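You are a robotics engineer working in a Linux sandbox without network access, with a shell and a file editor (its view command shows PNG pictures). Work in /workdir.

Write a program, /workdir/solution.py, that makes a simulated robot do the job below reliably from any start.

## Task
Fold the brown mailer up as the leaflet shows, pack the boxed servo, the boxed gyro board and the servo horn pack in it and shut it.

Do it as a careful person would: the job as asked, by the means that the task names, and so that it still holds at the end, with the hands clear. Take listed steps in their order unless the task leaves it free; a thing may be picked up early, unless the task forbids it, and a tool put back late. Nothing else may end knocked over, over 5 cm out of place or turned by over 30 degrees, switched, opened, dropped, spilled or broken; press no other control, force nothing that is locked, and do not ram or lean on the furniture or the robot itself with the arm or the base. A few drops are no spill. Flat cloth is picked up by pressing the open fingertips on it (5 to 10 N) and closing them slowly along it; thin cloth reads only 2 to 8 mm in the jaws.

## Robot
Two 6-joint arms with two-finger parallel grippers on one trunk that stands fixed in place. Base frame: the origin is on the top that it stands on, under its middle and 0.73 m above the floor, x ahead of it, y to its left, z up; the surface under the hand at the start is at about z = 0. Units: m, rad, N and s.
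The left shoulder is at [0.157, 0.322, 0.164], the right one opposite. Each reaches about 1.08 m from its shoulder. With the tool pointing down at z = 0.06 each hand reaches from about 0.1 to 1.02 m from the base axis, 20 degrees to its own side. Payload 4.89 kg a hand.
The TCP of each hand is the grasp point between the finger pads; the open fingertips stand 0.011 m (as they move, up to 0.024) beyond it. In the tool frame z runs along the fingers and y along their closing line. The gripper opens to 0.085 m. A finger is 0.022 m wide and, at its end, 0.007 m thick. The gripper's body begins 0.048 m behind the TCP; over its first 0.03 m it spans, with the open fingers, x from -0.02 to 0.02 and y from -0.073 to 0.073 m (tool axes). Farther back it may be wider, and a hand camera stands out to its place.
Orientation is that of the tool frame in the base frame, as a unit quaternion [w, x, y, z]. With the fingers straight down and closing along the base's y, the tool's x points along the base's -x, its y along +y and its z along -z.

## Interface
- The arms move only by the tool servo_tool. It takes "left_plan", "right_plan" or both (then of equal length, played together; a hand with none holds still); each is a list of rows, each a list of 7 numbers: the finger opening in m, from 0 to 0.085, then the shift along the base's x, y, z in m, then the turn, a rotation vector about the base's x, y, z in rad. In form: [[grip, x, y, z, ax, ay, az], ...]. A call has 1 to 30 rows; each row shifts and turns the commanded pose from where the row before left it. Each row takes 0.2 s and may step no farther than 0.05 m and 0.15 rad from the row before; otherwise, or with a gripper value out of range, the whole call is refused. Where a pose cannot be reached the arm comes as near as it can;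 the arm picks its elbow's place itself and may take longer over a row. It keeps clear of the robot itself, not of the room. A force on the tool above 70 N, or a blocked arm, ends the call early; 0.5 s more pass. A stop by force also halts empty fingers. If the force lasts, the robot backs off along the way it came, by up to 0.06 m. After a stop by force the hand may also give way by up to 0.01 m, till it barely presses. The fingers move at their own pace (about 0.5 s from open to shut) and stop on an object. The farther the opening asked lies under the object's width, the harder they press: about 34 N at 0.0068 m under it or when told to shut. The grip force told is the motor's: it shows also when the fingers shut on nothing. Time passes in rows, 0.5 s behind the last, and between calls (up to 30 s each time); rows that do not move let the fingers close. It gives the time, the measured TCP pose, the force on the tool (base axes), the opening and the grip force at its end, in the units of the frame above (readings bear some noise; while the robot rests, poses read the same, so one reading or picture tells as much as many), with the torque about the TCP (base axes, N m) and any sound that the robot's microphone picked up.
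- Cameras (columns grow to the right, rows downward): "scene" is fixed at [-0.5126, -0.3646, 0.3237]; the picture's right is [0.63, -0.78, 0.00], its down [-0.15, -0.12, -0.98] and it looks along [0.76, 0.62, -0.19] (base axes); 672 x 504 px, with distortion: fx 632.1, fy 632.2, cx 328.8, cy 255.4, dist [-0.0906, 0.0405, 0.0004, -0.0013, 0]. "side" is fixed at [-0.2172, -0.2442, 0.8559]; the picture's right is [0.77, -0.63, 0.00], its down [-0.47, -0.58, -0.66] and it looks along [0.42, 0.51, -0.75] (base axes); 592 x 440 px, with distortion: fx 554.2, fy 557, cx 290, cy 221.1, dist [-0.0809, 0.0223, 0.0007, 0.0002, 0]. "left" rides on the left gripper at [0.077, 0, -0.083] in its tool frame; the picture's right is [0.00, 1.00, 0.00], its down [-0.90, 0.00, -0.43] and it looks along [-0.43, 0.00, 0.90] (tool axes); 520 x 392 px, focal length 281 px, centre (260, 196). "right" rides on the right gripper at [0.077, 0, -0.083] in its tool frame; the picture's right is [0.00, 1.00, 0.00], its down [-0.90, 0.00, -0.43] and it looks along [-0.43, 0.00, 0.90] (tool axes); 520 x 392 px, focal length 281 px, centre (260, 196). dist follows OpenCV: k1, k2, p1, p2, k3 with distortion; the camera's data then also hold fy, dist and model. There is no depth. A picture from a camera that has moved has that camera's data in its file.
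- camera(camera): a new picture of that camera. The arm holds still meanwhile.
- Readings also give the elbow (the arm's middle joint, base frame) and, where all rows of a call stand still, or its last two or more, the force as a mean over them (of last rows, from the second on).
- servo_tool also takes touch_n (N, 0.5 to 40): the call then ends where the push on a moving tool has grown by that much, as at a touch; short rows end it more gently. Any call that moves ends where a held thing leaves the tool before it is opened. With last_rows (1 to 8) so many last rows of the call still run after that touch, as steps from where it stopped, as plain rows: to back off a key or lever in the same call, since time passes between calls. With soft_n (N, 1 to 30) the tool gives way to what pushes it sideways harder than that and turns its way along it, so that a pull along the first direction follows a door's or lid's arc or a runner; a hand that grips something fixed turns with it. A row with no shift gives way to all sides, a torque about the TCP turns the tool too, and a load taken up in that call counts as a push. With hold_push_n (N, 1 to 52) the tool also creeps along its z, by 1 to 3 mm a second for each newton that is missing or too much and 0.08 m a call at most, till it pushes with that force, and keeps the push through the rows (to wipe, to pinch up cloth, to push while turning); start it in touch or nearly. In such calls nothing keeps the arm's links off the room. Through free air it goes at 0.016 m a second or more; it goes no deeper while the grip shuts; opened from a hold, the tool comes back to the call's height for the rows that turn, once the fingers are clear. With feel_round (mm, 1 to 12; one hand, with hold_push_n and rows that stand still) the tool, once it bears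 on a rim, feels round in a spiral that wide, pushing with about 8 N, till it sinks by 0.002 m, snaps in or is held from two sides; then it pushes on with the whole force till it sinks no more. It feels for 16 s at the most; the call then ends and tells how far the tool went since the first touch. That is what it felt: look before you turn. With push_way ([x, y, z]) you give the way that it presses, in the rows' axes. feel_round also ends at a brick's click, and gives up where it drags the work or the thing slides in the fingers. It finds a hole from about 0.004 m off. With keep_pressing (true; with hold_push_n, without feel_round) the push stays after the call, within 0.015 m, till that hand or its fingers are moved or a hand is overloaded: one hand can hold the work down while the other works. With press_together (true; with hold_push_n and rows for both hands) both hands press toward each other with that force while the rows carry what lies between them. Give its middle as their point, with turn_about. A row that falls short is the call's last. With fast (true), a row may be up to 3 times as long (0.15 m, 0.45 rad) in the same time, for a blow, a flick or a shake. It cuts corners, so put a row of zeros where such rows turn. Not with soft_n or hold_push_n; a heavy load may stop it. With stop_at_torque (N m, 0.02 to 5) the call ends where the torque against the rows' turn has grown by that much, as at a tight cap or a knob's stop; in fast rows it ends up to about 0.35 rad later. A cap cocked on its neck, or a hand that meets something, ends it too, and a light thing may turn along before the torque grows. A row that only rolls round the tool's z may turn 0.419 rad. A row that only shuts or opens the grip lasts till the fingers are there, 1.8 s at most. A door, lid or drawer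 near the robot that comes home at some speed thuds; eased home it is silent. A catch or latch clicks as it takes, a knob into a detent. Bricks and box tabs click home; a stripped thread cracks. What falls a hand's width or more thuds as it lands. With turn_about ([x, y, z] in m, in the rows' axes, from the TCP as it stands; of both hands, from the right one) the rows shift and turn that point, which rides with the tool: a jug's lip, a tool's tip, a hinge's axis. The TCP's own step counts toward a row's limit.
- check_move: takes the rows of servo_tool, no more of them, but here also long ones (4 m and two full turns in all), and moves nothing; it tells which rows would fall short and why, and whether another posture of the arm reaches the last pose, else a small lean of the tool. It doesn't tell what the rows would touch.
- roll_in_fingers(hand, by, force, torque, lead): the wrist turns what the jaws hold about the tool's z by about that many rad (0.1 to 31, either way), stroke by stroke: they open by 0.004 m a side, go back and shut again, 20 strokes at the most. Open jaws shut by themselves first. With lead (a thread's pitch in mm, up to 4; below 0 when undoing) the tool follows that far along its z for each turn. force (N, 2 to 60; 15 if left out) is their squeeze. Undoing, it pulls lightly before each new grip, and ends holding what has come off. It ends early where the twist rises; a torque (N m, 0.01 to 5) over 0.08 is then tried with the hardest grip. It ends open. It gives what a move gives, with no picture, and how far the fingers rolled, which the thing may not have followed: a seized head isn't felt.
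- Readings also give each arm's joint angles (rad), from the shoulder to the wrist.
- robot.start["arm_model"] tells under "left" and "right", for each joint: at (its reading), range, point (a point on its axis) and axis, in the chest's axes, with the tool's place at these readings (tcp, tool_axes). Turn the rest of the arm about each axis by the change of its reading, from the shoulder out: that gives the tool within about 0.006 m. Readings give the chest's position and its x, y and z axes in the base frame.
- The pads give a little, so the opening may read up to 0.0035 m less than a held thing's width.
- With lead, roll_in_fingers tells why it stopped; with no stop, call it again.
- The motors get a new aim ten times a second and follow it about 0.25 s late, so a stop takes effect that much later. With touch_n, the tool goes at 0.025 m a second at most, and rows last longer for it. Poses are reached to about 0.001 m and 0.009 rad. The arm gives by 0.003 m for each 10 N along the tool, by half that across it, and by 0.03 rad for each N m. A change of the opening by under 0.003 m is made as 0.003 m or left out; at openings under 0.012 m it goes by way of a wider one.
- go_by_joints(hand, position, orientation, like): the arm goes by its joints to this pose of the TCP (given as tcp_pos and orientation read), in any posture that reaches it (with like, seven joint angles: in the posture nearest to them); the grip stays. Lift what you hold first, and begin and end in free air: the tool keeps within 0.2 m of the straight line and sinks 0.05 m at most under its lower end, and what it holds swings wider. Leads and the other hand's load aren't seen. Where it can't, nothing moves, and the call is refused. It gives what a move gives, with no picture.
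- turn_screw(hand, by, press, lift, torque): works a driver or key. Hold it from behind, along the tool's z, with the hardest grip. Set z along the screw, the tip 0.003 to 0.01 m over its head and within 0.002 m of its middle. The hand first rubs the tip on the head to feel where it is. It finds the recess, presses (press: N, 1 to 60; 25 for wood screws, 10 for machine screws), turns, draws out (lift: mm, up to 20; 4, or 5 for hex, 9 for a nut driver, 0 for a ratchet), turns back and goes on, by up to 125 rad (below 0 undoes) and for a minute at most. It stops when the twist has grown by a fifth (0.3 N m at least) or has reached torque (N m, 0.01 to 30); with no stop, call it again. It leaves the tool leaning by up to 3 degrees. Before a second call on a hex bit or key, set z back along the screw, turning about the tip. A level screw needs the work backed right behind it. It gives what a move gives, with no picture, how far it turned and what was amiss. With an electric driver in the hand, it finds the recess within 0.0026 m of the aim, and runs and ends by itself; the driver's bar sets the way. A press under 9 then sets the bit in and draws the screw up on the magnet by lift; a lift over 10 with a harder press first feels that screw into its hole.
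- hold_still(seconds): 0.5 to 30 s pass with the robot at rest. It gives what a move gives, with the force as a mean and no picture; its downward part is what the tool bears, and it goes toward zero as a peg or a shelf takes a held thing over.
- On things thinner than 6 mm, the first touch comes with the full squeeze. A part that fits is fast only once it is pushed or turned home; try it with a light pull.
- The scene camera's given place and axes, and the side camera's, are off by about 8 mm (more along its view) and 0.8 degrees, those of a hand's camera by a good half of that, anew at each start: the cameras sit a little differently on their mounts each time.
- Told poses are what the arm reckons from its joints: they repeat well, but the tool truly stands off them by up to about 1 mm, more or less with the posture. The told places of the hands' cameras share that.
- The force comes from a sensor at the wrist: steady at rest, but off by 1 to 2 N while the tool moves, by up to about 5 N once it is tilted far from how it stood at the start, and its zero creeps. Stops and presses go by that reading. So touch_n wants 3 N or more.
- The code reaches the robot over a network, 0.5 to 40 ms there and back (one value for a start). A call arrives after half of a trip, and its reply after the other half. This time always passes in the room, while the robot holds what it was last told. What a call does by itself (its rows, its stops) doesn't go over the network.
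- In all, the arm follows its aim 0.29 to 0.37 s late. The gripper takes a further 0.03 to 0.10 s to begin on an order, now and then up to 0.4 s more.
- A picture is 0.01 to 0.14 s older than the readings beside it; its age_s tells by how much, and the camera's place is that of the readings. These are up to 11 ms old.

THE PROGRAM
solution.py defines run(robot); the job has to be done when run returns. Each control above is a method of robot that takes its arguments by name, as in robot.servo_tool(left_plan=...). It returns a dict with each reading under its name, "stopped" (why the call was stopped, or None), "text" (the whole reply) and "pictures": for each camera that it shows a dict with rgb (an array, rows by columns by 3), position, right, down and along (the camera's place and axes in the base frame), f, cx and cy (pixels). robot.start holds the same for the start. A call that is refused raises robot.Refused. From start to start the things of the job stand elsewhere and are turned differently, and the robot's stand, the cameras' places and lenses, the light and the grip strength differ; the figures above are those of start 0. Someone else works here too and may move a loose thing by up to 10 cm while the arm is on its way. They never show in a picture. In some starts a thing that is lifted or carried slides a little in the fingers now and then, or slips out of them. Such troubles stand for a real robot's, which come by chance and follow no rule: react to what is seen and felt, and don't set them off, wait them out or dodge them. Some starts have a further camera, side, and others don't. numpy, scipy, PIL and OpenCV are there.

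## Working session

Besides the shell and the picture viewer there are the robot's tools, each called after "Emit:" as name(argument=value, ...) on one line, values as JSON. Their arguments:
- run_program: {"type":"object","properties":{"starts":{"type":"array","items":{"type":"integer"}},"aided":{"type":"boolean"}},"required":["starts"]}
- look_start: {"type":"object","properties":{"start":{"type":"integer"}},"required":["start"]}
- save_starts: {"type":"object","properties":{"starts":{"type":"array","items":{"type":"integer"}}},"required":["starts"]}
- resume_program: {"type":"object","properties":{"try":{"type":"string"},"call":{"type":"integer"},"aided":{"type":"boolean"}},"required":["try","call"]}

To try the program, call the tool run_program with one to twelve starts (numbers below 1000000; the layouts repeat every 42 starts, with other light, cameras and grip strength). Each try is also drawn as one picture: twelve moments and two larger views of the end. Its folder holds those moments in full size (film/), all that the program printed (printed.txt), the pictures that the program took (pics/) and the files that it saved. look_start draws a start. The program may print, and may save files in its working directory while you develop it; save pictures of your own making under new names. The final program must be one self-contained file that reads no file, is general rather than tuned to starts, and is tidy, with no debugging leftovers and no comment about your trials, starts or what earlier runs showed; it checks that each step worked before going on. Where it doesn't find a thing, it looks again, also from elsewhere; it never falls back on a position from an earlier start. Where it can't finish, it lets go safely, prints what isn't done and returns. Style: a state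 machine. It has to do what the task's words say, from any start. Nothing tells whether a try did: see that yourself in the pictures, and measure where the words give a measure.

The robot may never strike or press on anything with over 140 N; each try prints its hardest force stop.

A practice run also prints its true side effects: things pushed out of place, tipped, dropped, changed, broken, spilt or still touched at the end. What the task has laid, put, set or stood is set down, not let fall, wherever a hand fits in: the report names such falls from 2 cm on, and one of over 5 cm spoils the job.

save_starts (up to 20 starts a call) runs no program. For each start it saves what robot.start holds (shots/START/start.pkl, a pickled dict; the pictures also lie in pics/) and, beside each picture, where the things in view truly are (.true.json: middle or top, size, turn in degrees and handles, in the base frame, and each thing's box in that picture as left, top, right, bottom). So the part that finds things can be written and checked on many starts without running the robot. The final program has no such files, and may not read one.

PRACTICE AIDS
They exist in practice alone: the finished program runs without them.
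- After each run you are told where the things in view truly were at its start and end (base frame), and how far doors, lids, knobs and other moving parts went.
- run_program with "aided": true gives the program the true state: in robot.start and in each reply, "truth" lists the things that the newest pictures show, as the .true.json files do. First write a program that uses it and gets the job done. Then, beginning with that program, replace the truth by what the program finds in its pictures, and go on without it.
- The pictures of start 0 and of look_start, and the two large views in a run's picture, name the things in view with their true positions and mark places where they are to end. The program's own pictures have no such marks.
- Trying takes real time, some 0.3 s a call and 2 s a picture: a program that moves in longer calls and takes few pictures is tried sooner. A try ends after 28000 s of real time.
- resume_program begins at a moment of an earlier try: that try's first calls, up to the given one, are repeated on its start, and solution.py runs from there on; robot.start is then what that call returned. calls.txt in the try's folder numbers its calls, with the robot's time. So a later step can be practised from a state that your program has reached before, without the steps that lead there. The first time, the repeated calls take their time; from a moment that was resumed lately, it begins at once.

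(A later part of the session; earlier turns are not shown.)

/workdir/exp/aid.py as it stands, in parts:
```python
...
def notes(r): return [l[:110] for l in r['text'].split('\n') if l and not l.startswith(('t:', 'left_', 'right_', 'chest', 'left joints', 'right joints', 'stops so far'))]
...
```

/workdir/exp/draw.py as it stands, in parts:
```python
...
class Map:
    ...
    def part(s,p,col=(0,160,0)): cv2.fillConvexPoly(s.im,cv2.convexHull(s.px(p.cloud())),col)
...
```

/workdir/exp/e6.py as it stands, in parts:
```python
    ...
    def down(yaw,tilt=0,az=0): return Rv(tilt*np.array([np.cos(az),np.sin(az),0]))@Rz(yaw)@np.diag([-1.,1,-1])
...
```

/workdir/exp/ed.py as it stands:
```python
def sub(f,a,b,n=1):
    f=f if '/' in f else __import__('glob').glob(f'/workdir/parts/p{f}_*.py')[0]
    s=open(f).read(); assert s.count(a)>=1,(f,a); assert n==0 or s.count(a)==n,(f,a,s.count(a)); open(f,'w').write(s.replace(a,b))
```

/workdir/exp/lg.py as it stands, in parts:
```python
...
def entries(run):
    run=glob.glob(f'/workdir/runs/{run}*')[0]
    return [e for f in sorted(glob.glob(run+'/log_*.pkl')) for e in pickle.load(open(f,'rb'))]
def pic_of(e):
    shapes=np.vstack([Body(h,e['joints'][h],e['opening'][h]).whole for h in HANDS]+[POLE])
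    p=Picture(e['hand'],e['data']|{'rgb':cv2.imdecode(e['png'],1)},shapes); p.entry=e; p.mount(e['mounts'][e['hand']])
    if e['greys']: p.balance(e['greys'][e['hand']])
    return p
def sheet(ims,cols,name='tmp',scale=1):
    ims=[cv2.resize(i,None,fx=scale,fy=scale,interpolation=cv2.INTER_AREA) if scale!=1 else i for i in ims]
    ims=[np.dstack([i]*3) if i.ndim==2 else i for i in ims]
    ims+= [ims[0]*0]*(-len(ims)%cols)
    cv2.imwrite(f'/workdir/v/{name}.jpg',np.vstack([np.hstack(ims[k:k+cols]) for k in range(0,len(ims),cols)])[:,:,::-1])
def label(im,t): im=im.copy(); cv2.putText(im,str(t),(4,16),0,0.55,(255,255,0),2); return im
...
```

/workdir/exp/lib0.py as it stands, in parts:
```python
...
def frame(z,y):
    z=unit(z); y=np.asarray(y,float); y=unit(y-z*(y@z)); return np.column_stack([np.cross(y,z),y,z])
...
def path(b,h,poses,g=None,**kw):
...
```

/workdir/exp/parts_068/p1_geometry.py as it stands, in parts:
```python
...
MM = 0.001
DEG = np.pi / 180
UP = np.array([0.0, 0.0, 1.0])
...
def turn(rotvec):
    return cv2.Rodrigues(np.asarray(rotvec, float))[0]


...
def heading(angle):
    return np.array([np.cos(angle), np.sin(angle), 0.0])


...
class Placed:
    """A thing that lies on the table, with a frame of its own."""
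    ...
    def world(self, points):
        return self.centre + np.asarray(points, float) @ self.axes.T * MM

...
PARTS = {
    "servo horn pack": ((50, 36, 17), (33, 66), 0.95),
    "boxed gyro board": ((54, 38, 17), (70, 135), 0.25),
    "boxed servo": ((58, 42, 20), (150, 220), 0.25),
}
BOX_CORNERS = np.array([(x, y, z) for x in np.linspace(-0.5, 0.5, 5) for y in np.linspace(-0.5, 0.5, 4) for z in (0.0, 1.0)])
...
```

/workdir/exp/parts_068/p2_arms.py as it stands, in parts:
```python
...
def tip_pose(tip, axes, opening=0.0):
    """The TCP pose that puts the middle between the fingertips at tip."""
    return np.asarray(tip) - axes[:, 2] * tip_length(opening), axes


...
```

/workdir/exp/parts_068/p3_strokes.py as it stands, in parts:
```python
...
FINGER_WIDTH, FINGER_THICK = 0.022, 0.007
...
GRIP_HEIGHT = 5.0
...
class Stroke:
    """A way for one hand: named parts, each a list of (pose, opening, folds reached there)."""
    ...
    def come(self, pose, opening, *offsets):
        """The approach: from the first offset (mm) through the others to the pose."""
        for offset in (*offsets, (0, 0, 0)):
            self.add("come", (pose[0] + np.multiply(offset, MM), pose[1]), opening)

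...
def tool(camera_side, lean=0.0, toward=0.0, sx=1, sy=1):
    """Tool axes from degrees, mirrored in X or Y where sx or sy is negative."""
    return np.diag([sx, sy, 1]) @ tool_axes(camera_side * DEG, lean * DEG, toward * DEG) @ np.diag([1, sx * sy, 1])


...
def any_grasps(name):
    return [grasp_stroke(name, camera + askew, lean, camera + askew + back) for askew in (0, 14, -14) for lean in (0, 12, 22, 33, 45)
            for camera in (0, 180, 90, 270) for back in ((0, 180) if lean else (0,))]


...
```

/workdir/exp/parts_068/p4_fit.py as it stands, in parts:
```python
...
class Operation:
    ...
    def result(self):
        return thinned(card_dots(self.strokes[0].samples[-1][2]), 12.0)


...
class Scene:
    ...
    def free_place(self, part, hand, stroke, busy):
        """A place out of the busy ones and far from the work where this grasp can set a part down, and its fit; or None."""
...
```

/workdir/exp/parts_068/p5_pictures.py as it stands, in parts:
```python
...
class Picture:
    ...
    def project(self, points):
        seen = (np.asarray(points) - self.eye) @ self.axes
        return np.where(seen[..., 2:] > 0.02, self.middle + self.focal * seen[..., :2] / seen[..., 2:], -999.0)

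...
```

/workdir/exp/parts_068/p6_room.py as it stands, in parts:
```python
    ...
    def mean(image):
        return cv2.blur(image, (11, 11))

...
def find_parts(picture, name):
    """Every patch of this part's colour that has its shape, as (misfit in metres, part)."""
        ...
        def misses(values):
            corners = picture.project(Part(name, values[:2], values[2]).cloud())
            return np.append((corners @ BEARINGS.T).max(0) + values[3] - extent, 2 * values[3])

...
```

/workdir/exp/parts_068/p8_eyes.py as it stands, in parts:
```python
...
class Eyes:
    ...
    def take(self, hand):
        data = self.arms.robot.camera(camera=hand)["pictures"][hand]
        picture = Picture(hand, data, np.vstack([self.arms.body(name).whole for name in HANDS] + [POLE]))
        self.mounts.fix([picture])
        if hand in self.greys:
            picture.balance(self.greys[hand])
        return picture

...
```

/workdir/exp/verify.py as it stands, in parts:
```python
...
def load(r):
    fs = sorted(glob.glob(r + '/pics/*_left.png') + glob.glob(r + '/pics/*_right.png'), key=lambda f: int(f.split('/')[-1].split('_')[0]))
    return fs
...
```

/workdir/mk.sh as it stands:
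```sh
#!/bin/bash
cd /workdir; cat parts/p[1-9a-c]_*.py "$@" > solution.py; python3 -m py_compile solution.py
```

```bash
cd /workdir && cat exp/lg.py; OMP_NUM_THREADS=1 python3 - <<'E'
import pickle,glob
for r,lo,hi in (('069_start192',38,82),('069_start208',531,570)):
    for f in sorted(glob.glob(f'runs/{r}/log_*.pkl')):
        for e in pickle.load(open(f,'rb')):
            if lo<=e['n']<=hi and 'boxed gyro board' in e['truth']: print(r,e['n'],e['hand'],e['tag'],{k:v for k,v in e['truth']['boxed gyro board'].items() if k!='name'})
E
```

```text
import pickle,sys,time,glob
sys.path[:0]=['/workdir','/workdir/exp']
from solution import *
np.set_printoptions(suppress=True, legacy='1.25', precision=4)
def short(n): return n.replace('front wall','front').replace('back wall','back').replace('tuck flap','flap').replace('outer wall','outer').replace('inner wall','inner').replace('wall top','top').replace('lid wing','wing')
def abbr(n): return ''.join(w[0] for w in n.split()).upper() if ' ' in n else n
def ps(m): return f'({m.centre[0]:.3f},{m.centre[1]:.3f},{m.yaw/DEG%360:.1f})'
def true_mailer(t):
    f = {short(k): v['now'] for k, v in t.items() if 'now' in v and short(k) in PANELS}; pose = None
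    for k in ('front wall', 'back wall'):
        if k in t:
            a = np.array(t[k]['axis']); yaw = np.arctan2(a[1], a[0]) + (np.pi if k == 'front wall' else 0)
            pose = (np.array(t[k]['pivot']) + turn(yaw * UP)[:, 1] * (0.0565 if k == 'front wall' else -0.0565), yaw)
    if 'brown mailer' in t: pose = (t['brown mailer']['centre'], t['brown mailer']['yaw'] * DEG)
    return pose, f
def entries(run):
    run=glob.glob(f'/workdir/runs/{run}*')[0]
    return [e for f in sorted(glob.glob(run+'/log_*.pkl')) for e in pickle.load(open(f,'rb'))]
def pic_of(e):
    shapes=np.vstack([Body(h,e['joints'][h],e['opening'][h]).whole for h in HANDS]+[POLE])
    p=Picture(e['hand'],e['data']|{'rgb':cv2.imdecode(e['png'],1)},shapes); p.entry=e; p.mount(e['mounts'][e['hand']])
    if e['greys']: p.balance(e['greys'][e['hand']])
    return p
def sheet(ims,cols,name='tmp',scale=1):
    ims=[cv2.resize(i,None,fx=scale,fy=scale,interpolation=cv2.INTER_AREA) if scale!=1 else i for i in ims]
    ims=[np.dstack([i]*3) if i.ndim==2 else i for i in ims]
    ims+= [ims[0]*0]*(-len(ims)%cols)
    cv2.imwrite(f'/workdir/v/{name}.jpg',np.vstack([np.hstack(ims[k:k+cols]) for k in range(0,len(ims),cols)])[:,:,::-1])
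def label(im,t): im=im.copy(); cv2.putText(im,str(t),(4,16),0,0.55,(255,255,0),2); return im
if __name__=='__main__':
    run,a,b=sys.argv[1],int(sys.argv[2]),int(sys.argv[3]); E=[e for e in entries(run) if a<=e['n']<=b]
    if 'pics' in sys.argv:
        E=[e for e in E if 'all' in sys.argv or e['tag']!='extra']; sheet([label(cv2.imdecode(e['png'],1),f"{e['n']} {e['hand'][0]} {e['tag']}") for e in E],3 if len(E)<10 else 4,'tmp',1 if len(E)<10 else 0.8)
    else:
        for e in E:
            if e['tag']!='extra':
                pose,f=true_mailer(e['truth']); print(e['n'],e['state'],e['tag'],pose and ps(Mailer(*pose)),' '.join(f'{abbr(k)}={v:.0f}' for k,v in sorted(f.items()) if abs(v)>7 or k=='lid'))
069_start192 38 left survey {'centre': [0.25, 0.076, 0.009], 'size': [0.054, 0.038, 0.017], 'yaw': -117.0, 'tilt': 0, 'foot_top_z': [0.0, 0.017]}
069_start192 40 left survey {'centre': [0.25, 0.076, 0.009], 'size': [0.054, 0.038, 0.017], 'yaw': -117.0, 'tilt': 0, 'foot_top_z': [0.0, 0.017]}
069_start192 42 left park {'centre': [0.25, 0.076, 0.009], 'size': [0.054, 0.038, 0.017], 'yaw': -117.0, 'tilt': 0, 'foot_top_z': [0.0, 0.017]}
069_start192 47 left look {'centre': [0.261, 0.025, 0.019], 'size': [0.054, 0.038, 0.017], 'yaw': -144.0, 'tilt': 90, 'foot_top_z': [0.0, 0.038]}
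069_start192 49 left look {'centre': [0.261, 0.025, 0.019], 'size': [0.054, 0.038, 0.017], 'yaw': -144.0, 'tilt': 90, 'foot_top_z': [0.0, 0.038]}
069_start192 51 left look {'centre': [0.261, 0.025, 0.019], 'size': [0.054, 0.038, 0.017], 'yaw': -144.0, 'tilt': 90, 'foot_top_z': [0.0, 0.038]}
069_start192 53 left  {'centre': [0.261, 0.025, 0.019], 'size': [0.054, 0.038, 0.017], 'yaw': -144.0, 'tilt': 90, 'foot_top_z': [0.0, 0.038]}
069_start192 57 left park {'centre': [0.261, 0.025, 0.019], 'size': [0.054, 0.038, 0.017], 'yaw': -144.0, 'tilt': 90, 'foot_top_z': [0.0, 0.038]}
069_start192 68 left park {'centre': [0.261, 0.025, 0.019], 'size': [0.054, 0.038, 0.017], 'yaw': -144.0, 'tilt': 90, 'foot_top_z': [0.0, 0.038]}
069_start192 73 left look {'centre': [0.261, 0.025, 0.019], 'size': [0.054, 0.038, 0.017], 'yaw': -144.0, 'tilt': 90, 'foot_top_z': [0.0, 0.038]}
069_start192 75 left look {'centre': [0.261, 0.025, 0.019], 'size': [0.054, 0.038, 0.017], 'yaw': -144.0, 'tilt': 90, 'foot_top_z': [0.0, 0.038]}
069_start192 77 left look {'centre': [0.261, 0.025, 0.019], 'size': [0.054, 0.038, 0.017], 'yaw': -144.0, 'tilt': 90, 'foot_top_z': [0.0, 0.038]}
069_start192 79 left  {'centre': [0.261, 0.025, 0.019], 'size': [0.054, 0.038, 0.017], 'yaw': -144.0, 'tilt': 90, 'foot_top_z': [0.0, 0.038]}
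069_start192 81 left park {'centre': [0.261, 0.025, 0.019], 'size': [0.054, 0.038, 0.017], 'yaw': -144.0, 'tilt': 90, 'foot_top_z': [0.0, 0.038]}
069_start208 531 right look {'centre': [0.357, -0.637, 0.009], 'size': [0.054, 0.038, 0.017], 'yaw': 146.0, 'tilt': 0, 'foot_top_z': [0.0, 0.017]}
069_start208 534 right  {'centre': [0.357, -0.637, 0.009], 'size': [0.054, 0.038, 0.017], 'yaw': 146.0, 'tilt': 0, 'foot_top_z': [0.0, 0.017]}
069_start208 541 right look {'centre': [0.268, 0.2, 0.027], 'size': [0.054, 0.038, 0.017], 'yaw': 171.0, 'tilt': 90, 'foot_top_z': [0.0, 0.054]}
069_start208 544 left look {'centre': [0.268, 0.2, 0.027], 'size': [0.054, 0.038, 0.017], 'yaw': 171.0, 'tilt': 90, 'foot_top_z': [0.0, 0.054]}
069_start208 547 right look {'centre': [0.268, 0.2, 0.027], 'size': [0.054, 0.038, 0.017], 'yaw': 171.0, 'tilt': 90, 'foot_top_z': [0.0, 0.054]}
069_start208 550 left  {'centre': [0.268, 0.2, 0.027], 'size': [0.054, 0.038, 0.017], 'yaw': 171.0, 'tilt': 90, 'foot_top_z': [0.0, 0.054]}
069_start208 554 right  {'centre': [0.268, 0.2, 0.027], 'size': [0.054, 0.038, 0.017], 'yaw': 171.0, 'tilt': 90, 'foot_top_z': [0.0, 0.054]}
069_start208 558 left  {'centre': [0.268, 0.2, 0.027], 'size': [0.054, 0.038, 0.017], 'yaw': 171.0, 'tilt': 90, 'foot_top_z': [0.0, 0.054]}
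069_start208 560 left look {'centre': [0.268, 0.2, 0.027], 'size': [0.054, 0.038, 0.017], 'yaw': 171.0, 'tilt': 90, 'foot_top_z': [0.0, 0.054]}
069_start208 562 left look {'centre': [0.268, 0.2, 0.027], 'size': [0.054, 0.038, 0.017], 'yaw': 171.0, 'tilt': 90, 'foot_top_z': [0.0, 0.054]}
069_start208 565 right look {'centre': [0.268, 0.2, 0.027], 'size': [0.054, 0.038, 0.017], 'yaw': 171.0, 'tilt': 90, 'foot_top_z': [0.0, 0.054]}
069_start208 568 right  {'centre': [0.268, 0.2, 0.027], 'size': [0.054, 0.038, 0.017], 'yaw': 171.0, 'tilt': 90, 'foot_top_z': [0.0, 0.054]}
```

```bash
cd /workdir && OMP_NUM_THREADS=1 python3 - <<'E'
import sys; sys.path[:0]=['/workdir','/workdir/exp']
from lg import *
ims=[]
for r,ns in (('069_start192',(42,53,57)),('069_start208',(550,554,558))):
    for e in entries(r):
        if e['n'] in ns: ims.append(label(cv2.imdecode(e['png'],1),f"{r[-3:]} {e['n']} {e['hand']}"))
sheet(ims,3)
E
sed -n 1,200p parts/p2_arms.py | grep -n "def squeezes" -A6; grep -n "def squeezes" -A6 parts/p2_arms.py; grep -n "def set_grip" -A8 parts/p2_arms.py;  grep -n "GRIP_HEIGHT\|PACKING_LEAN" parts/*.py | head; sed -n 1,75p parts/p3_strokes.py
```

```text
296:    def squeezes(self, hand):
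297-        return self.reading[hand + "_finger_force"] > 3
298-
299-    def joints(self, hand):
300-        return np.delete(self.reading[hand + "_joint angles"], 2)
301-
302-    def body(self, hand):
339:    def set_grip(self, hand, opening, rows=2):
340-        if abs(opening - self.grip[hand]) > 1e-4:
341-            self.grip[hand] = opening
342-            self.stand(hand, rows)
343-
344-    def miss(self, hand, pose):
345-        place, axes = self.pose(hand)
346-        return np.linalg.norm(place - pose[0]) + 0.1 * np.linalg.norm(turn_between(axes, pose[1]))
347-
parts/p3_strokes.py:9:GRIP_HEIGHT = 5.0
parts/p3_strokes.py:10:PACKING_LEAN = 8
parts/p3_strokes.py:376:    high = GRIP_HEIGHT * MM + FINGER_WIDTH / 2 * np.sin(lean * DEG)
parts/p3_strokes.py:382:    return [grasp_stroke(name, camera, PACKING_LEAN, camera) for camera in (0, 180)]


# ---------------------------------------------------------------- strokes, in the mailer's own frame

WALKING_GAP = 0.05
FINGER_WIDTH, FINGER_THICK = 0.022, 0.007
PINCH_OPEN = 0.03
FRONT_TOP, FIRST_LIFT, BACK_LIFT, BACK_TOP, EAR_TOP, WING_TOP = 146, 95, 132, 140, 162, 160
GRIP_HEIGHT = 5.0
PACKING_LEAN = 8


class Stroke:
    """A way for one hand: named parts, each a list of (pose, opening, folds reached there)."""

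    def __init__(self, folds, touches, **notes):
        self.folds, self.touches, self.notes = folds, touches, notes
        self.parts = {"come": []}

    def add(self, part, pose, opening=0.0, folds=None):
        self.parts.setdefault(part, []).append((pose, opening, {**self.folds, **(folds or {})}))

    def come(self, pose, opening, *offsets):
        """The approach: from the first offset (mm) through the others to the pose."""
        for offset in (*offsets, (0, 0, 0)):
            self.add("come", (pose[0] + np.multiply(offset, MM), pose[1]), opening)

    def leave(self, key, *offsets):
        pose, opening, folds = key
        for offset in offsets:
            self.add("leave", (pose[0] + np.multiply(offset, MM), pose[1]), opening, folds)

    @cached_property
    def spot(self):
        """Tells a hold from other holds."""
        place, axes = self.parts["come"][-1][0]
        return tuple(np.round([*place, *axes.flat], 4))

    @cached_property
    def samples(self):
        """Keys that lie about 3 cm apart, with the ends of all parts."""
        kept = []
        for keys in self.parts.values():
            for key in keys:
                far = not kept or np.linalg.norm(key[0][0] - kept[-1][0][0]) + 0.25 * np.linalg.norm(
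                    turn_between(key[0][1], kept[-1][0][1])) > 0.03
                if far or key is keys[-1]:
                    kept.append(key)
        return kept


def tool(camera_side, lean=0.0, toward=0.0, sx=1, sy=1):
    """Tool axes from degrees, mirrored in X or Y where sx or sy is negative."""
    return np.diag([sx, sy, 1]) @ tool_axes(camera_side * DEG, lean * DEG, toward * DEG) @ np.diag([1, sx * sy, 1])


def between(first, last, share):
    return np.add(first, share * np.subtract(last, first))


def steps(first, last, step):
    return np.linspace(first, last, int(abs(last - first) / step) + 2)


def touch_pose(folds, panel, flat, axes, opening=0.0, off=0.0):
    """The pose in which the fingertips' nearest corner or edge lies on a panel's outer face."""
    frame, shift = panel_frames(folds)[panel]
    into = frame[:, 2]
    sizes = np.array([FINGER_WIDTH / 2, FINGER_THICK + opening / 2])
    corner = axes[:, :2] @ (sizes * np.clip(into @ axes[:, :2] / 0.15, -1, 1))
    return tip_pose((frame @ [*flat, -off] + shift) * MM - corner, axes, opening)


def edge_pose(contact, inward, upright, finger, engaged, pitch, roll=0.0, yaw=0.0):
    """The pose in which one finger's side bears on a card's edge, some mm above its tip."""
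```

View /workdir/v/tmp.jpg

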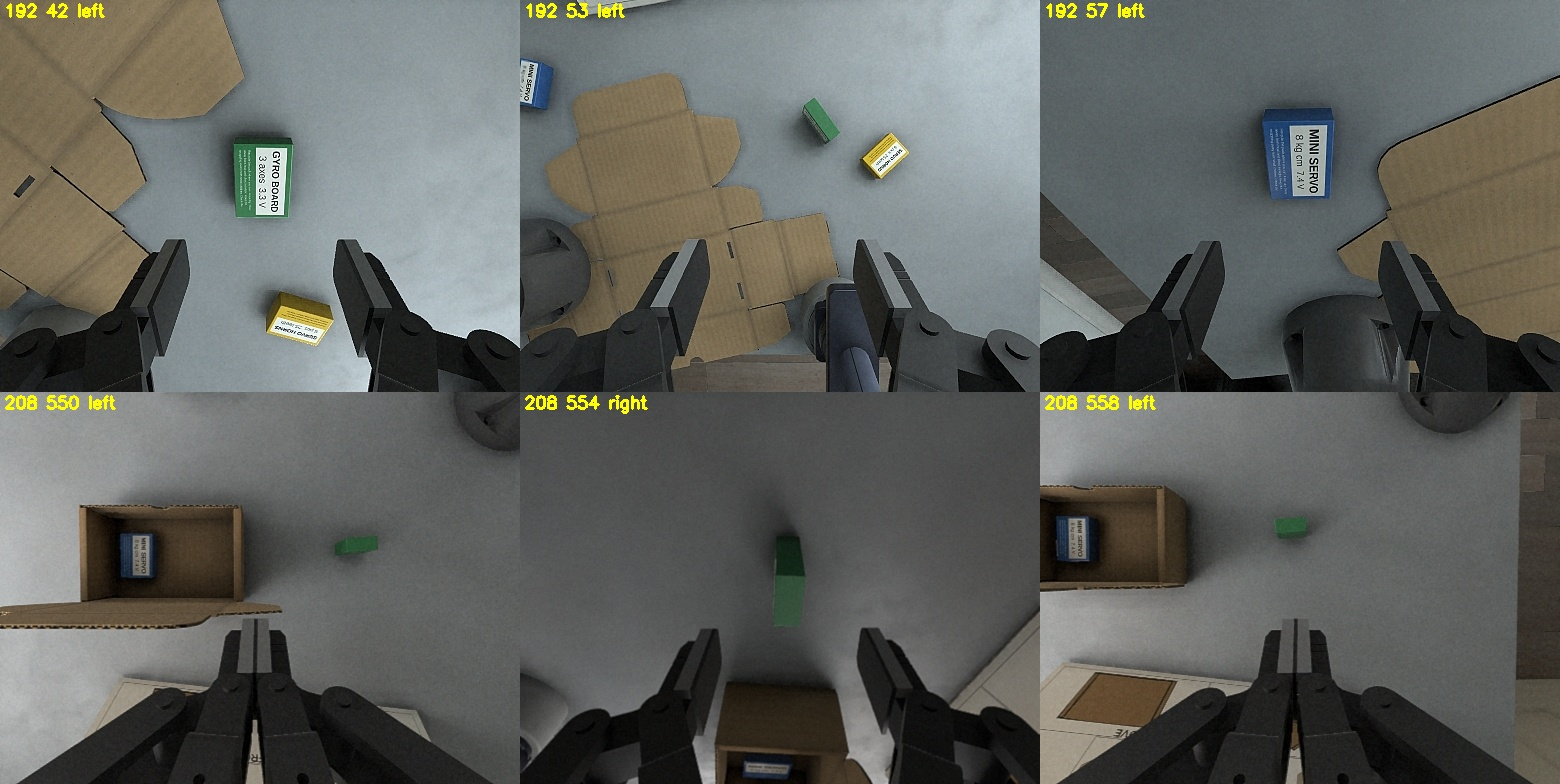

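```bash
cd /workdir && grep -n "def tool_axes" -A12 parts/p1_geometry.py; grep -n "def tip_pose" -A8 parts/*.py; grep -n "class Placed" -A28 parts/p1_geometry.py; grep -n "any_grasps\|packing_grasps\|grasp_stroke\|Part(" parts/*.py exp/aid.py; cat exp/ed.py
```

```text
65:def tool_axes(camera_side, lean=0.0, toward=0.0):
66-    """Fingers down with the camera toward one heading, then the wrist leant toward another."""
67-    x = heading(camera_side)
68-    upright = np.column_stack([x, np.cross(-UP, x), -UP])
69-    return turn(lean * heading(toward + np.pi / 2)) @ upright
70-
71-
72-def dots(a, b, step):
73-    count = max(2, int(np.ceil(np.linalg.norm(np.subtract(b, a)) / step)) + 1)
74-    return np.linspace(a, b, count)
75-
76-
77-def lifted(flat, height):
parts/p2_arms.py:24:def tip_pose(tip, axes, opening=0.0):
parts/p2_arms.py-25-    """The TCP pose that puts the middle between the fingertips at tip."""
parts/p2_arms.py-26-    return np.asarray(tip) - axes[:, 2] * tip_length(opening), axes
parts/p2_arms.py-27-
parts/p2_arms.py-28-
parts/p2_arms.py-29-def solve_joints(hand, pose):
parts/p2_arms.py-30-    """Joint angles for a TCP pose with the elbow up, or None."""
parts/p2_arms.py-31-    place, axes = pose
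parts/p2_arms.py-32-    if hand == "left":
85:class Placed:
86-    """A thing that lies on the table, with a frame of its own."""
87-
88-    def __init__(self, centre, yaw):
89-        self.centre = np.array([centre[0], centre[1], 0.0])
90-        self.yaw = float(yaw)
91-
92-    @cached_property
93-    def axes(self):
94-        return turn(self.yaw * UP)
95-
96-    def world(self, points):
97-        return self.centre + np.asarray(points, float) @ self.axes.T * MM
98-
99-    def local(self, points):
100-        return (np.asarray(points, float) - self.centre) @ self.axes / MM
101-
102-    def place(self, pose):
103-        """A pose of its own frame, in the base frame."""
104-        return self.centre + self.axes @ pose[0], self.axes @ pose[1]
105-
106-    def apart(self, another):
107-        """How far it lies from another place, with a turn counted as the way of a point 17 cm out."""
108-        return np.hypot(np.linalg.norm(self.centre - another.centre), 0.17 * wrap(self.yaw - another.yaw))
109-
110-
111-def fill_outline(outline, step):
112-    """Points along the rim of a polygon and on a grid within it."""
113-    outline = np.asarray(outline, np.float32)
parts/p1_geometry.py:245:class Part(Placed):
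parts/p3_strokes.py:372:def grasp_stroke(name, camera, lean, toward):
parts/p3_strokes.py:381:def packing_grasps(name):
parts/p3_strokes.py:382:    return [grasp_stroke(name, camera, PACKING_LEAN, camera) for camera in (0, 180)]
parts/p3_strokes.py:386:def any_grasps(name):
parts/p3_strokes.py:387:    return [grasp_stroke(name, camera + askew, lean, camera + askew + back) for askew in (0, 14, -14) for lean in (0, 12, 22, 33, 45)
parts/p3_strokes.py:393:    grasp = packing_grasps(name)[0]
parts/p4_fit.py:283:            place = Part(part.name, spot, part.yaw + angle * DEG)
parts/p4_fit.py:285:            if fit and self.fit_grasp(place, packing_grasps(part.name), (hand,)):
parts/p4_fit.py:292:            grasp = self.fit_grasp(part, any_grasps(part.name), (hand,))
parts/p6_room.py:124:            corners = picture.project(Part(name, values[:2], values[2]).cloud())
parts/p6_room.py:131:        found.append((np.sqrt(np.mean(fit.fun ** 2)) * far / picture.focal, Part(name, fit.x[:2], fit.x[2])))
parts/p8_eyes.py:97:    return Part(name, part.centre, near.yaw + wrap(2 * (part.yaw - near.yaw)) / 2) if near else part
parts/p9_work.py:265:        jammed = [part for part in scene.parts.values() if not scene.fit_grasp(part, any_grasps(part.name))]
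parts/p9_work.py:344:            self.lose(name, Part(name, self.arms.tip(hand), 0.0))
parts/p9_work.py:370:        parking = self.scene.free_place(Part(name, self.arms.tip(hand), 0.0), hand, stroke, FAR_AWAY)
parts/pa_job.py:286:        hands = [hand for hand in HANDS if scene.fit_grasp(scene.parts[name], packing_grasps(name), (hand,))]
parts/pa_job.py:291:        grasp = scene.fit_grasp(scene.parts[name], packing_grasps(name), (fit.hand,))
exp/aid.py:61:        s.scene = Scene(b, o, Mailer(*m)); s.scene.parts = {n: Part(n, *v) for n, v in parts.items()}
def sub(f,a,b,n=1):
    f=f if '/' in f else __import__('glob').glob(f'/workdir/parts/p{f}_*.py')[0]
    s=open(f).read(); assert s.count(a)>=1,(f,a); assert n==0 or s.count(a)==n,(f,a,s.count(a)); open(f,'w').write(s.replace(a,b))
```

```bash
cd /workdir && grep -n '"lean"\|\bFLAT\b' parts/*.py exp/*.py | head; python3 - <<'E'
import sys
sys.path.insert(0,'exp')
from ed import sub
sub('1','''

class Part(Placed):
    """A boxed part that lies with its length along its own X."""

    def __init__(self, name, centre, yaw):
        super().__init__(centre, yaw)
        self.name = name

    def cloud(self):
        return self.world(BOX_CORNERS * PARTS[self.name][0])
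''','''# Which of a box's length, width and thickness lie along X, Y and Z.
STANCES = LYING, ON_SIDE, ON_END = (0, 1, 2), (0, 2, 1), (1, 2, 0)


class Part(Placed):
    """A boxed part, with the longer of its level edges along its own X."""

    def __init__(self, name, centre, yaw, stance=LYING):
        super().__init__(centre, yaw)
        self.name, self.stance = name, stance

    def cloud(self):
        return self.world(BOX_CORNERS * np.take(PARTS[self.name][0], self.stance))
''')
sub('3','''def grasp_stroke(name, camera, lean, toward):
    """Takes a part between the fingers or sets it down, in the part's own frame."""
    span = PARTS[name][0][1 - round(camera / 90) % 2] * MM
    stroke = Stroke({}, (), span=span, lean=lean)
    high = GRIP_HEIGHT * MM + FINGER_WIDTH / 2 * np.sin(lean * DEG)
    stroke.come(tip_pose(high * UP, tool(camera, lean, toward), span), span + 0.024, 85 * UP, 30 * UP)
    return stroke
''','''def grip_stroke(pose, span, setting=None):
    """Takes a part between the fingers, in the part's own frame; unless another stroke is given, it also sets it down."""
    stroke = Stroke({}, (), span=span)
    stroke.notes["setting"] = setting or stroke
    stroke.come(pose, span + 0.024, 85 * UP, 30 * UP)
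    return stroke


def grasp_stroke(name, camera, lean, toward):
    span = PARTS[name][0][1 - round(camera / 90) % 2] * MM
    high = GRIP_HEIGHT * MM + FINGER_WIDTH / 2 * np.sin(lean * DEG)
    return grip_stroke(tip_pose(high * UP, tool(camera, lean, toward), span), span)


def laying_grasp(name, stance, camera, lean, tipping):
    """Takes a part that stands on a narrow face, and sets it down tipped so far that it comes to lie flat."""
    span, thick, height = np.take(PARTS[name][0], stance) * MM
    axes, over = tool(camera, lean, camera), np.sign(tipping) * heading(camera * DEG)
    place, _ = tip_pose((height - 0.014) * UP + 0.01 * axes[:, 2], axes, span)
    tip = turn(tipping * DEG * heading((camera + 90) * DEG))
    laid = Placed((0, 0), 90 * DEG * (stance == ON_END)).place((tip @ (place - over * thick / 2) - over * height / 2, tip @ axes))
    return grip_stroke((place, axes), span, grip_stroke(laid, span))
''')
sub('3','''def any_grasps(name):
    return [''','''def any_grasps(name, stance):
    if stance != LYING:
        return [laying_grasp(name, stance, camera, *angles) for angles in LAYING_ANGLES for camera in (90, 270)]
    return [''')
sub('3','PACKING_LEAN = 8\n','''PACKING_LEAN = 8
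# The hand's lean toward its camera as it takes a standing part, and how far it tips the part that way.
LAYING_ANGLES = ((12, -55), (0, -55), (-33, 50), (-45, 55), (22, -55))
''')
sub('4','any_grasps(part.name)','any_grasps(part.name, part.stance)')
sub('4','self.free_place(part, hand, grasp.stroke, busy)','self.free_place(part, hand, grasp.stroke.notes["setting"], busy)')
sub('9','any_grasps(part.name)','any_grasps(part.name, part.stance)')
sub('9','self.carrier, self.load = hand, (name, grasp.stroke)','self.carrier, self.load = hand, (name, grasp.stroke.notes["setting"])')
sub('6','''    """Every patch of this part's colour that has its shape, as (misfit in metres, part)."""''','''    """Every patch of this part's colour, fitted with its shape in every stance, as (misfit in metres, part)."""''')
sub('6','''        def misses(values):
            corners = picture.project(Part(name, values[:2], values[2]).cloud())''','''        def misses(values, stance):
            corners = picture.project(Part(name, values[:2], values[2], stance).cloud())''')
sub('6','''        fit = min((least_squares(misses, [*middle[:2], yaw, 0.0], x_scale=[0.01, 0.01, 0.3, 3]) for yaw in (0, 0.8, 1.6, 2.4)),
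                  key=lambda result: result.cost)
        far = np.linalg.norm(middle - picture.eye)
        found.append((np.sqrt(np.mean(fit.fun ** 2)) * far / picture.focal, Part(name, fit.x[:2], fit.x[2])))
''','''        far = np.linalg.norm(middle - picture.eye)
        for stance in STANCES:
            fit = min((least_squares(misses, [*middle[:2], yaw, 0.0], x_scale=[0.01, 0.01, 0.3, 3], args=(stance,))
                       for yaw in (0, 0.8, 1.6, 2.4)), key=lambda result: result.cost)
            found.append((np.sqrt(np.mean(fit.fun ** 2)) * far / picture.focal, Part(name, fit.x[:2], fit.x[2], stance)))
''')
E
./mk.sh; cat > /tmp/st.py <<'E'
import sys; sys.path[:0]=['/workdir','/workdir/exp']
from lg import *
rows=[]
for r in sys.argv[2:]:
    E=entries(r); g=next(e['greys'] for e in E if e['greys'])
    for e in E:
        if e['tag'] in ('glance',) or (e['tag']=='look' and e['n']%6 and not any(e['truth'].get(n,{}).get('tilt') for n in PARTS)): continue
        names=[n for n in PARTS if n in e['truth']]
        if not names: continue
        e['greys']=e['greys'] or g; p=pic_of(e)
        for n in names:
            t=e['truth'][n]; c=np.array(t['centre']); h=t['foot_top_z'][1]*1000
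            if t['foot_top_z'][0]>0.002: continue
            true=int(np.argmin([abs(PARTS[n][0][s[2]]-h) for s in STANCES]))
            F=find_parts(p,n)
            for k in range(0,len(F),3):
                if np.linalg.norm(F[k+true][1].centre[:2]-c[:2])<0.04:
                    d=p.eye-c; rows.append((r,e['n'],e['tag'],n[-5:],true,np.linalg.norm(d),np.degrees(np.arccos(d[2]/np.linalg.norm(d))),[1000*f[0] for f in F[k:k+3]],1000*np.linalg.norm(F[k+true][1].centre[:2]-c[:2])))
pickle.dump(rows,open(sys.argv[1],'wb'))
E
export OMP_NUM_THREADS=1; time (python3 /tmp/st.py /tmp/st1.pkl 069_start192 069_start208 066_start133 066_start136 066_start138 066_start139 066_start140 & python3 /tmp/st.py /tmp/st2.pkl 069_start186 069_start205 066_start141 066_start142 066_start143 066_start147 066_start155 066_start161; wait)
python3 - <<'E'
import pickle,numpy as np
R=pickle.load(open('/tmp/st1.pkl','rb'))+pickle.load(open('/tmp/st2.pkl','rb'))
for lo,hi in ((0,.27),(.27,.47),(.47,2)):
  for s0,s1 in ((0,15),(15,30),(30,90)):
    for tr in (0,1,2):
        X=[r for r in R if r[4]==tr and lo<=r[5]<hi and s0<=r[6]<s1 and min(r[7])<6]
        if not X: continue
        m=np.array([min(v for k,v in enumerate(r[7]) if k!=tr)-r[7][tr] for r in X])
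        print((lo,hi),(s0,s1),tr,len(X),'margin pct0,5,50',np.percentile(m,[0,5,50]).round(2),'own',np.percentile([r[7][tr] for r in X],[50,95]).round(2),'err',np.percentile([r[8] for r in X],[50,100]).round(1))
print([ (r[0][-3:],r[1],r[2],r[3],r[4],round(r[5],2),round(r[6]),np.round(r[7],1).tolist()) for r in R if min(r[7])<6 and r[7][r[4]]-min(r[7])>0.4][:30])
E
```

```text
(0, 0.27) (0, 15) 0 13 margin pct0,5,50 [2.13 2.31 2.71] own [0.35 0.49] err [1.2 2.1]
(0, 0.27) (15, 30) 0 84 margin pct0,5,50 [1.02 1.61 2.52] own [0.47 0.66] err [1.1 4.7]
(0, 0.27) (15, 30) 1 8 margin pct0,5,50 [0.37 0.38 0.42] own [0.43 0.49] err [1.7 2. ]
(0, 0.27) (30, 90) 0 18 margin pct0,5,50 [-0.16  0.26  1.03] own [0.69 1.82] err [2.3 6.1]
(0, 0.27) (30, 90) 2 9 margin pct0,5,50 [0.32 0.32 0.37] own [0.38 0.48] err [1.2 1.6]
(0.27, 0.47) (0, 15) 0 18 margin pct0,5,50 [1.97 2.3  2.69] own [0.69 1.05] err [0.9 1.8]
(0.27, 0.47) (0, 15) 1 8 margin pct0,5,50 [1.51 1.64 2.15] own [0.46 0.79] err [1.1 1.4]
(0.27, 0.47) (0, 15) 2 5 margin pct0,5,50 [2.18 2.19 2.24] own [0.58 0.59] err [1.  1.2]
(0.27, 0.47) (15, 30) 0 4 margin pct0,5,50 [1.48 1.5  2.01] own [0.7  0.97] err [1.3 2.2]
(0.27, 0.47) (15, 30) 1 9 margin pct0,5,50 [-0.11 -0.02  0.51] own [2.88 3.48] err [3.9 4.5]
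(0.27, 0.47) (15, 30) 2 2 margin pct0,5,50 [1.58 1.65 2.25] own [0.77 0.98] err [1.3 1.4]
(0.27, 0.47) (30, 90) 0 14 margin pct0,5,50 [0.99 1.06 2.4 ] own [0.78 4.02] err [ 3.2 17. ]
(0.47, 2) (0, 15) 0 70 margin pct0,5,50 [-3.19 -2.94  2.92] own [0.87 4.36] err [ 5.2 16.3]
(0.47, 2) (15, 30) 0 163 margin pct0,5,50 [-2.91 -1.51  2.06] own [1.07 4.59] err [ 4.2 17.6]
(0.47, 2) (15, 30) 2 9 margin pct0,5,50 [1.35 1.36 1.58] own [0.8  1.03] err [1.3 1.6]
(0.47, 2) (30, 90) 0 145 margin pct0,5,50 [-1.46 -0.59  1.99] own [1.59 4.8 ] err [ 5.5 20.1]
(0.47, 2) (30, 90) 2 15 margin pct0,5,50 [0.28 0.28 2.46] own [0.85 0.99] err [1.  1.9]
[('192', 19, 'survey', ' pack', 0, np.float64(0.63), 26, [4.6, 3.5, 5.1]), ('192', 21, 'survey', ' pack', 0, np.float64(0.61), 22, [3.7, 3.1, 4.1]), ('208', 21, 'survey', ' pack', 0, np.float64(0.57), 6, [4.3, 1.4, 2.7]), ('138', 8, 'survey', ' pack', 0, np.float64(0.63), 36, [4.1, 3.2, 5.9]), ('139', 372, 'look', 'board', 0, np.float64(0.58), 27, [3.8, 3.8, 3.2]), ('140', 8, 'survey', ' pack', 0, np.float64(0.66), 39, [4.6, 3.8, 5.9]), ('140', 15, 'survey', ' pack', 0, np.float64(0.58), 15, [4.7, 1.8, 3.5]), ('140', 15, 'survey', ' pack', 0, np.float64(0.58), 15, [5.8, 3.2, 4.2]), ('140', 17, 'survey', ' pack', 0, np.float64(0.57), 11, [5.1, 2.3, 3.9]), ('140', 17, 'survey', ' pack', 0, np.float64(0.57), 11, [6.7, 3.5, 4.6]), ('186', 15, 'survey', ' pack', 0, np.float64(0.59), 17, [3.7, 2.4, 4.1]), ('186', 17, 'survey', ' pack', 0, np.float64(0.58), 13, [4.2, 1.4, 3.8]), ('186', 19, 'survey', ' pack', 0, np.float64(0.66), 31, [4.8, 3.6, 6.6]), ('186', 21, 'survey', ' pack', 0, np.float64(0.64), 29, [4.6, 3.0, 6.2]), ('205', 38, 'survey', ' pack', 0, np.float64(0.65), 30, [3.9, 3.4, 5.1]), ('141', 14, 'survey', ' pack', 0, np.float64(0.6), 20, [4.1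, 2.6, 4.0]), ('141', 16, 'survey', ' pack', 0, np.float64(0.58), 15, [3.2, 2.3, 3.1]), ('141', 20, 'survey', ' pack', 0, np.float64(0.63), 27, [4.8, 3.8, 5.7]), ('141', 37, 'survey', ' pack', 0, np.float64(0.61), 23, [4.4, 3.2, 5.3]), ('141', 39, 'survey', ' pack', 0, np.float64(0.62), 24, [4.4, 3.2, 4.9]), ('141', 174, 'look', ' pack', 0, np.float64(0.79), 55, [3.5, 3.0, 3.6]), ('142', 15, 'survey', ' pack', 0, np.float64(0.57), 5, [3.9, 1.0, 2.4]), ('142', 17, 'survey', ' pack', 0, np.float64(0.56), 2, [4.0, 1.1, 2.4]), ('142', 21, 'survey', ' pack', 0, np.float64(0.6), 19, [4.0, 3.2, 4.1]), ('142', 38, 'survey', ' pack', 0, np.float64(0.64), 28, [5.1, 3.4, 6.0]), ('142', 40, 'survey', ' pack', 0, np.float64(0.66), 31, [5.0, 3.6, 6.3]), ('143', 15, 'survey', ' pack', 0, np.float64(0.58), 14, [4.4, 1.4, 3.0]), ('143', 17, 'survey', ' pack', 0, np.float64(0.57), 9, [4.6, 1.5, 2.8]), ('143', 19, 'survey', ' pack', 0, np.float64(0.63), 26, [4.5, 4.8, 3.1]), ('147', 5, 'survey', ' pack', 0, np.float64(0.62), 35, [3.9, 4.1, 3.3])]
real	1m1.092s
user	1m42.963s
sys	0m8.359s
```

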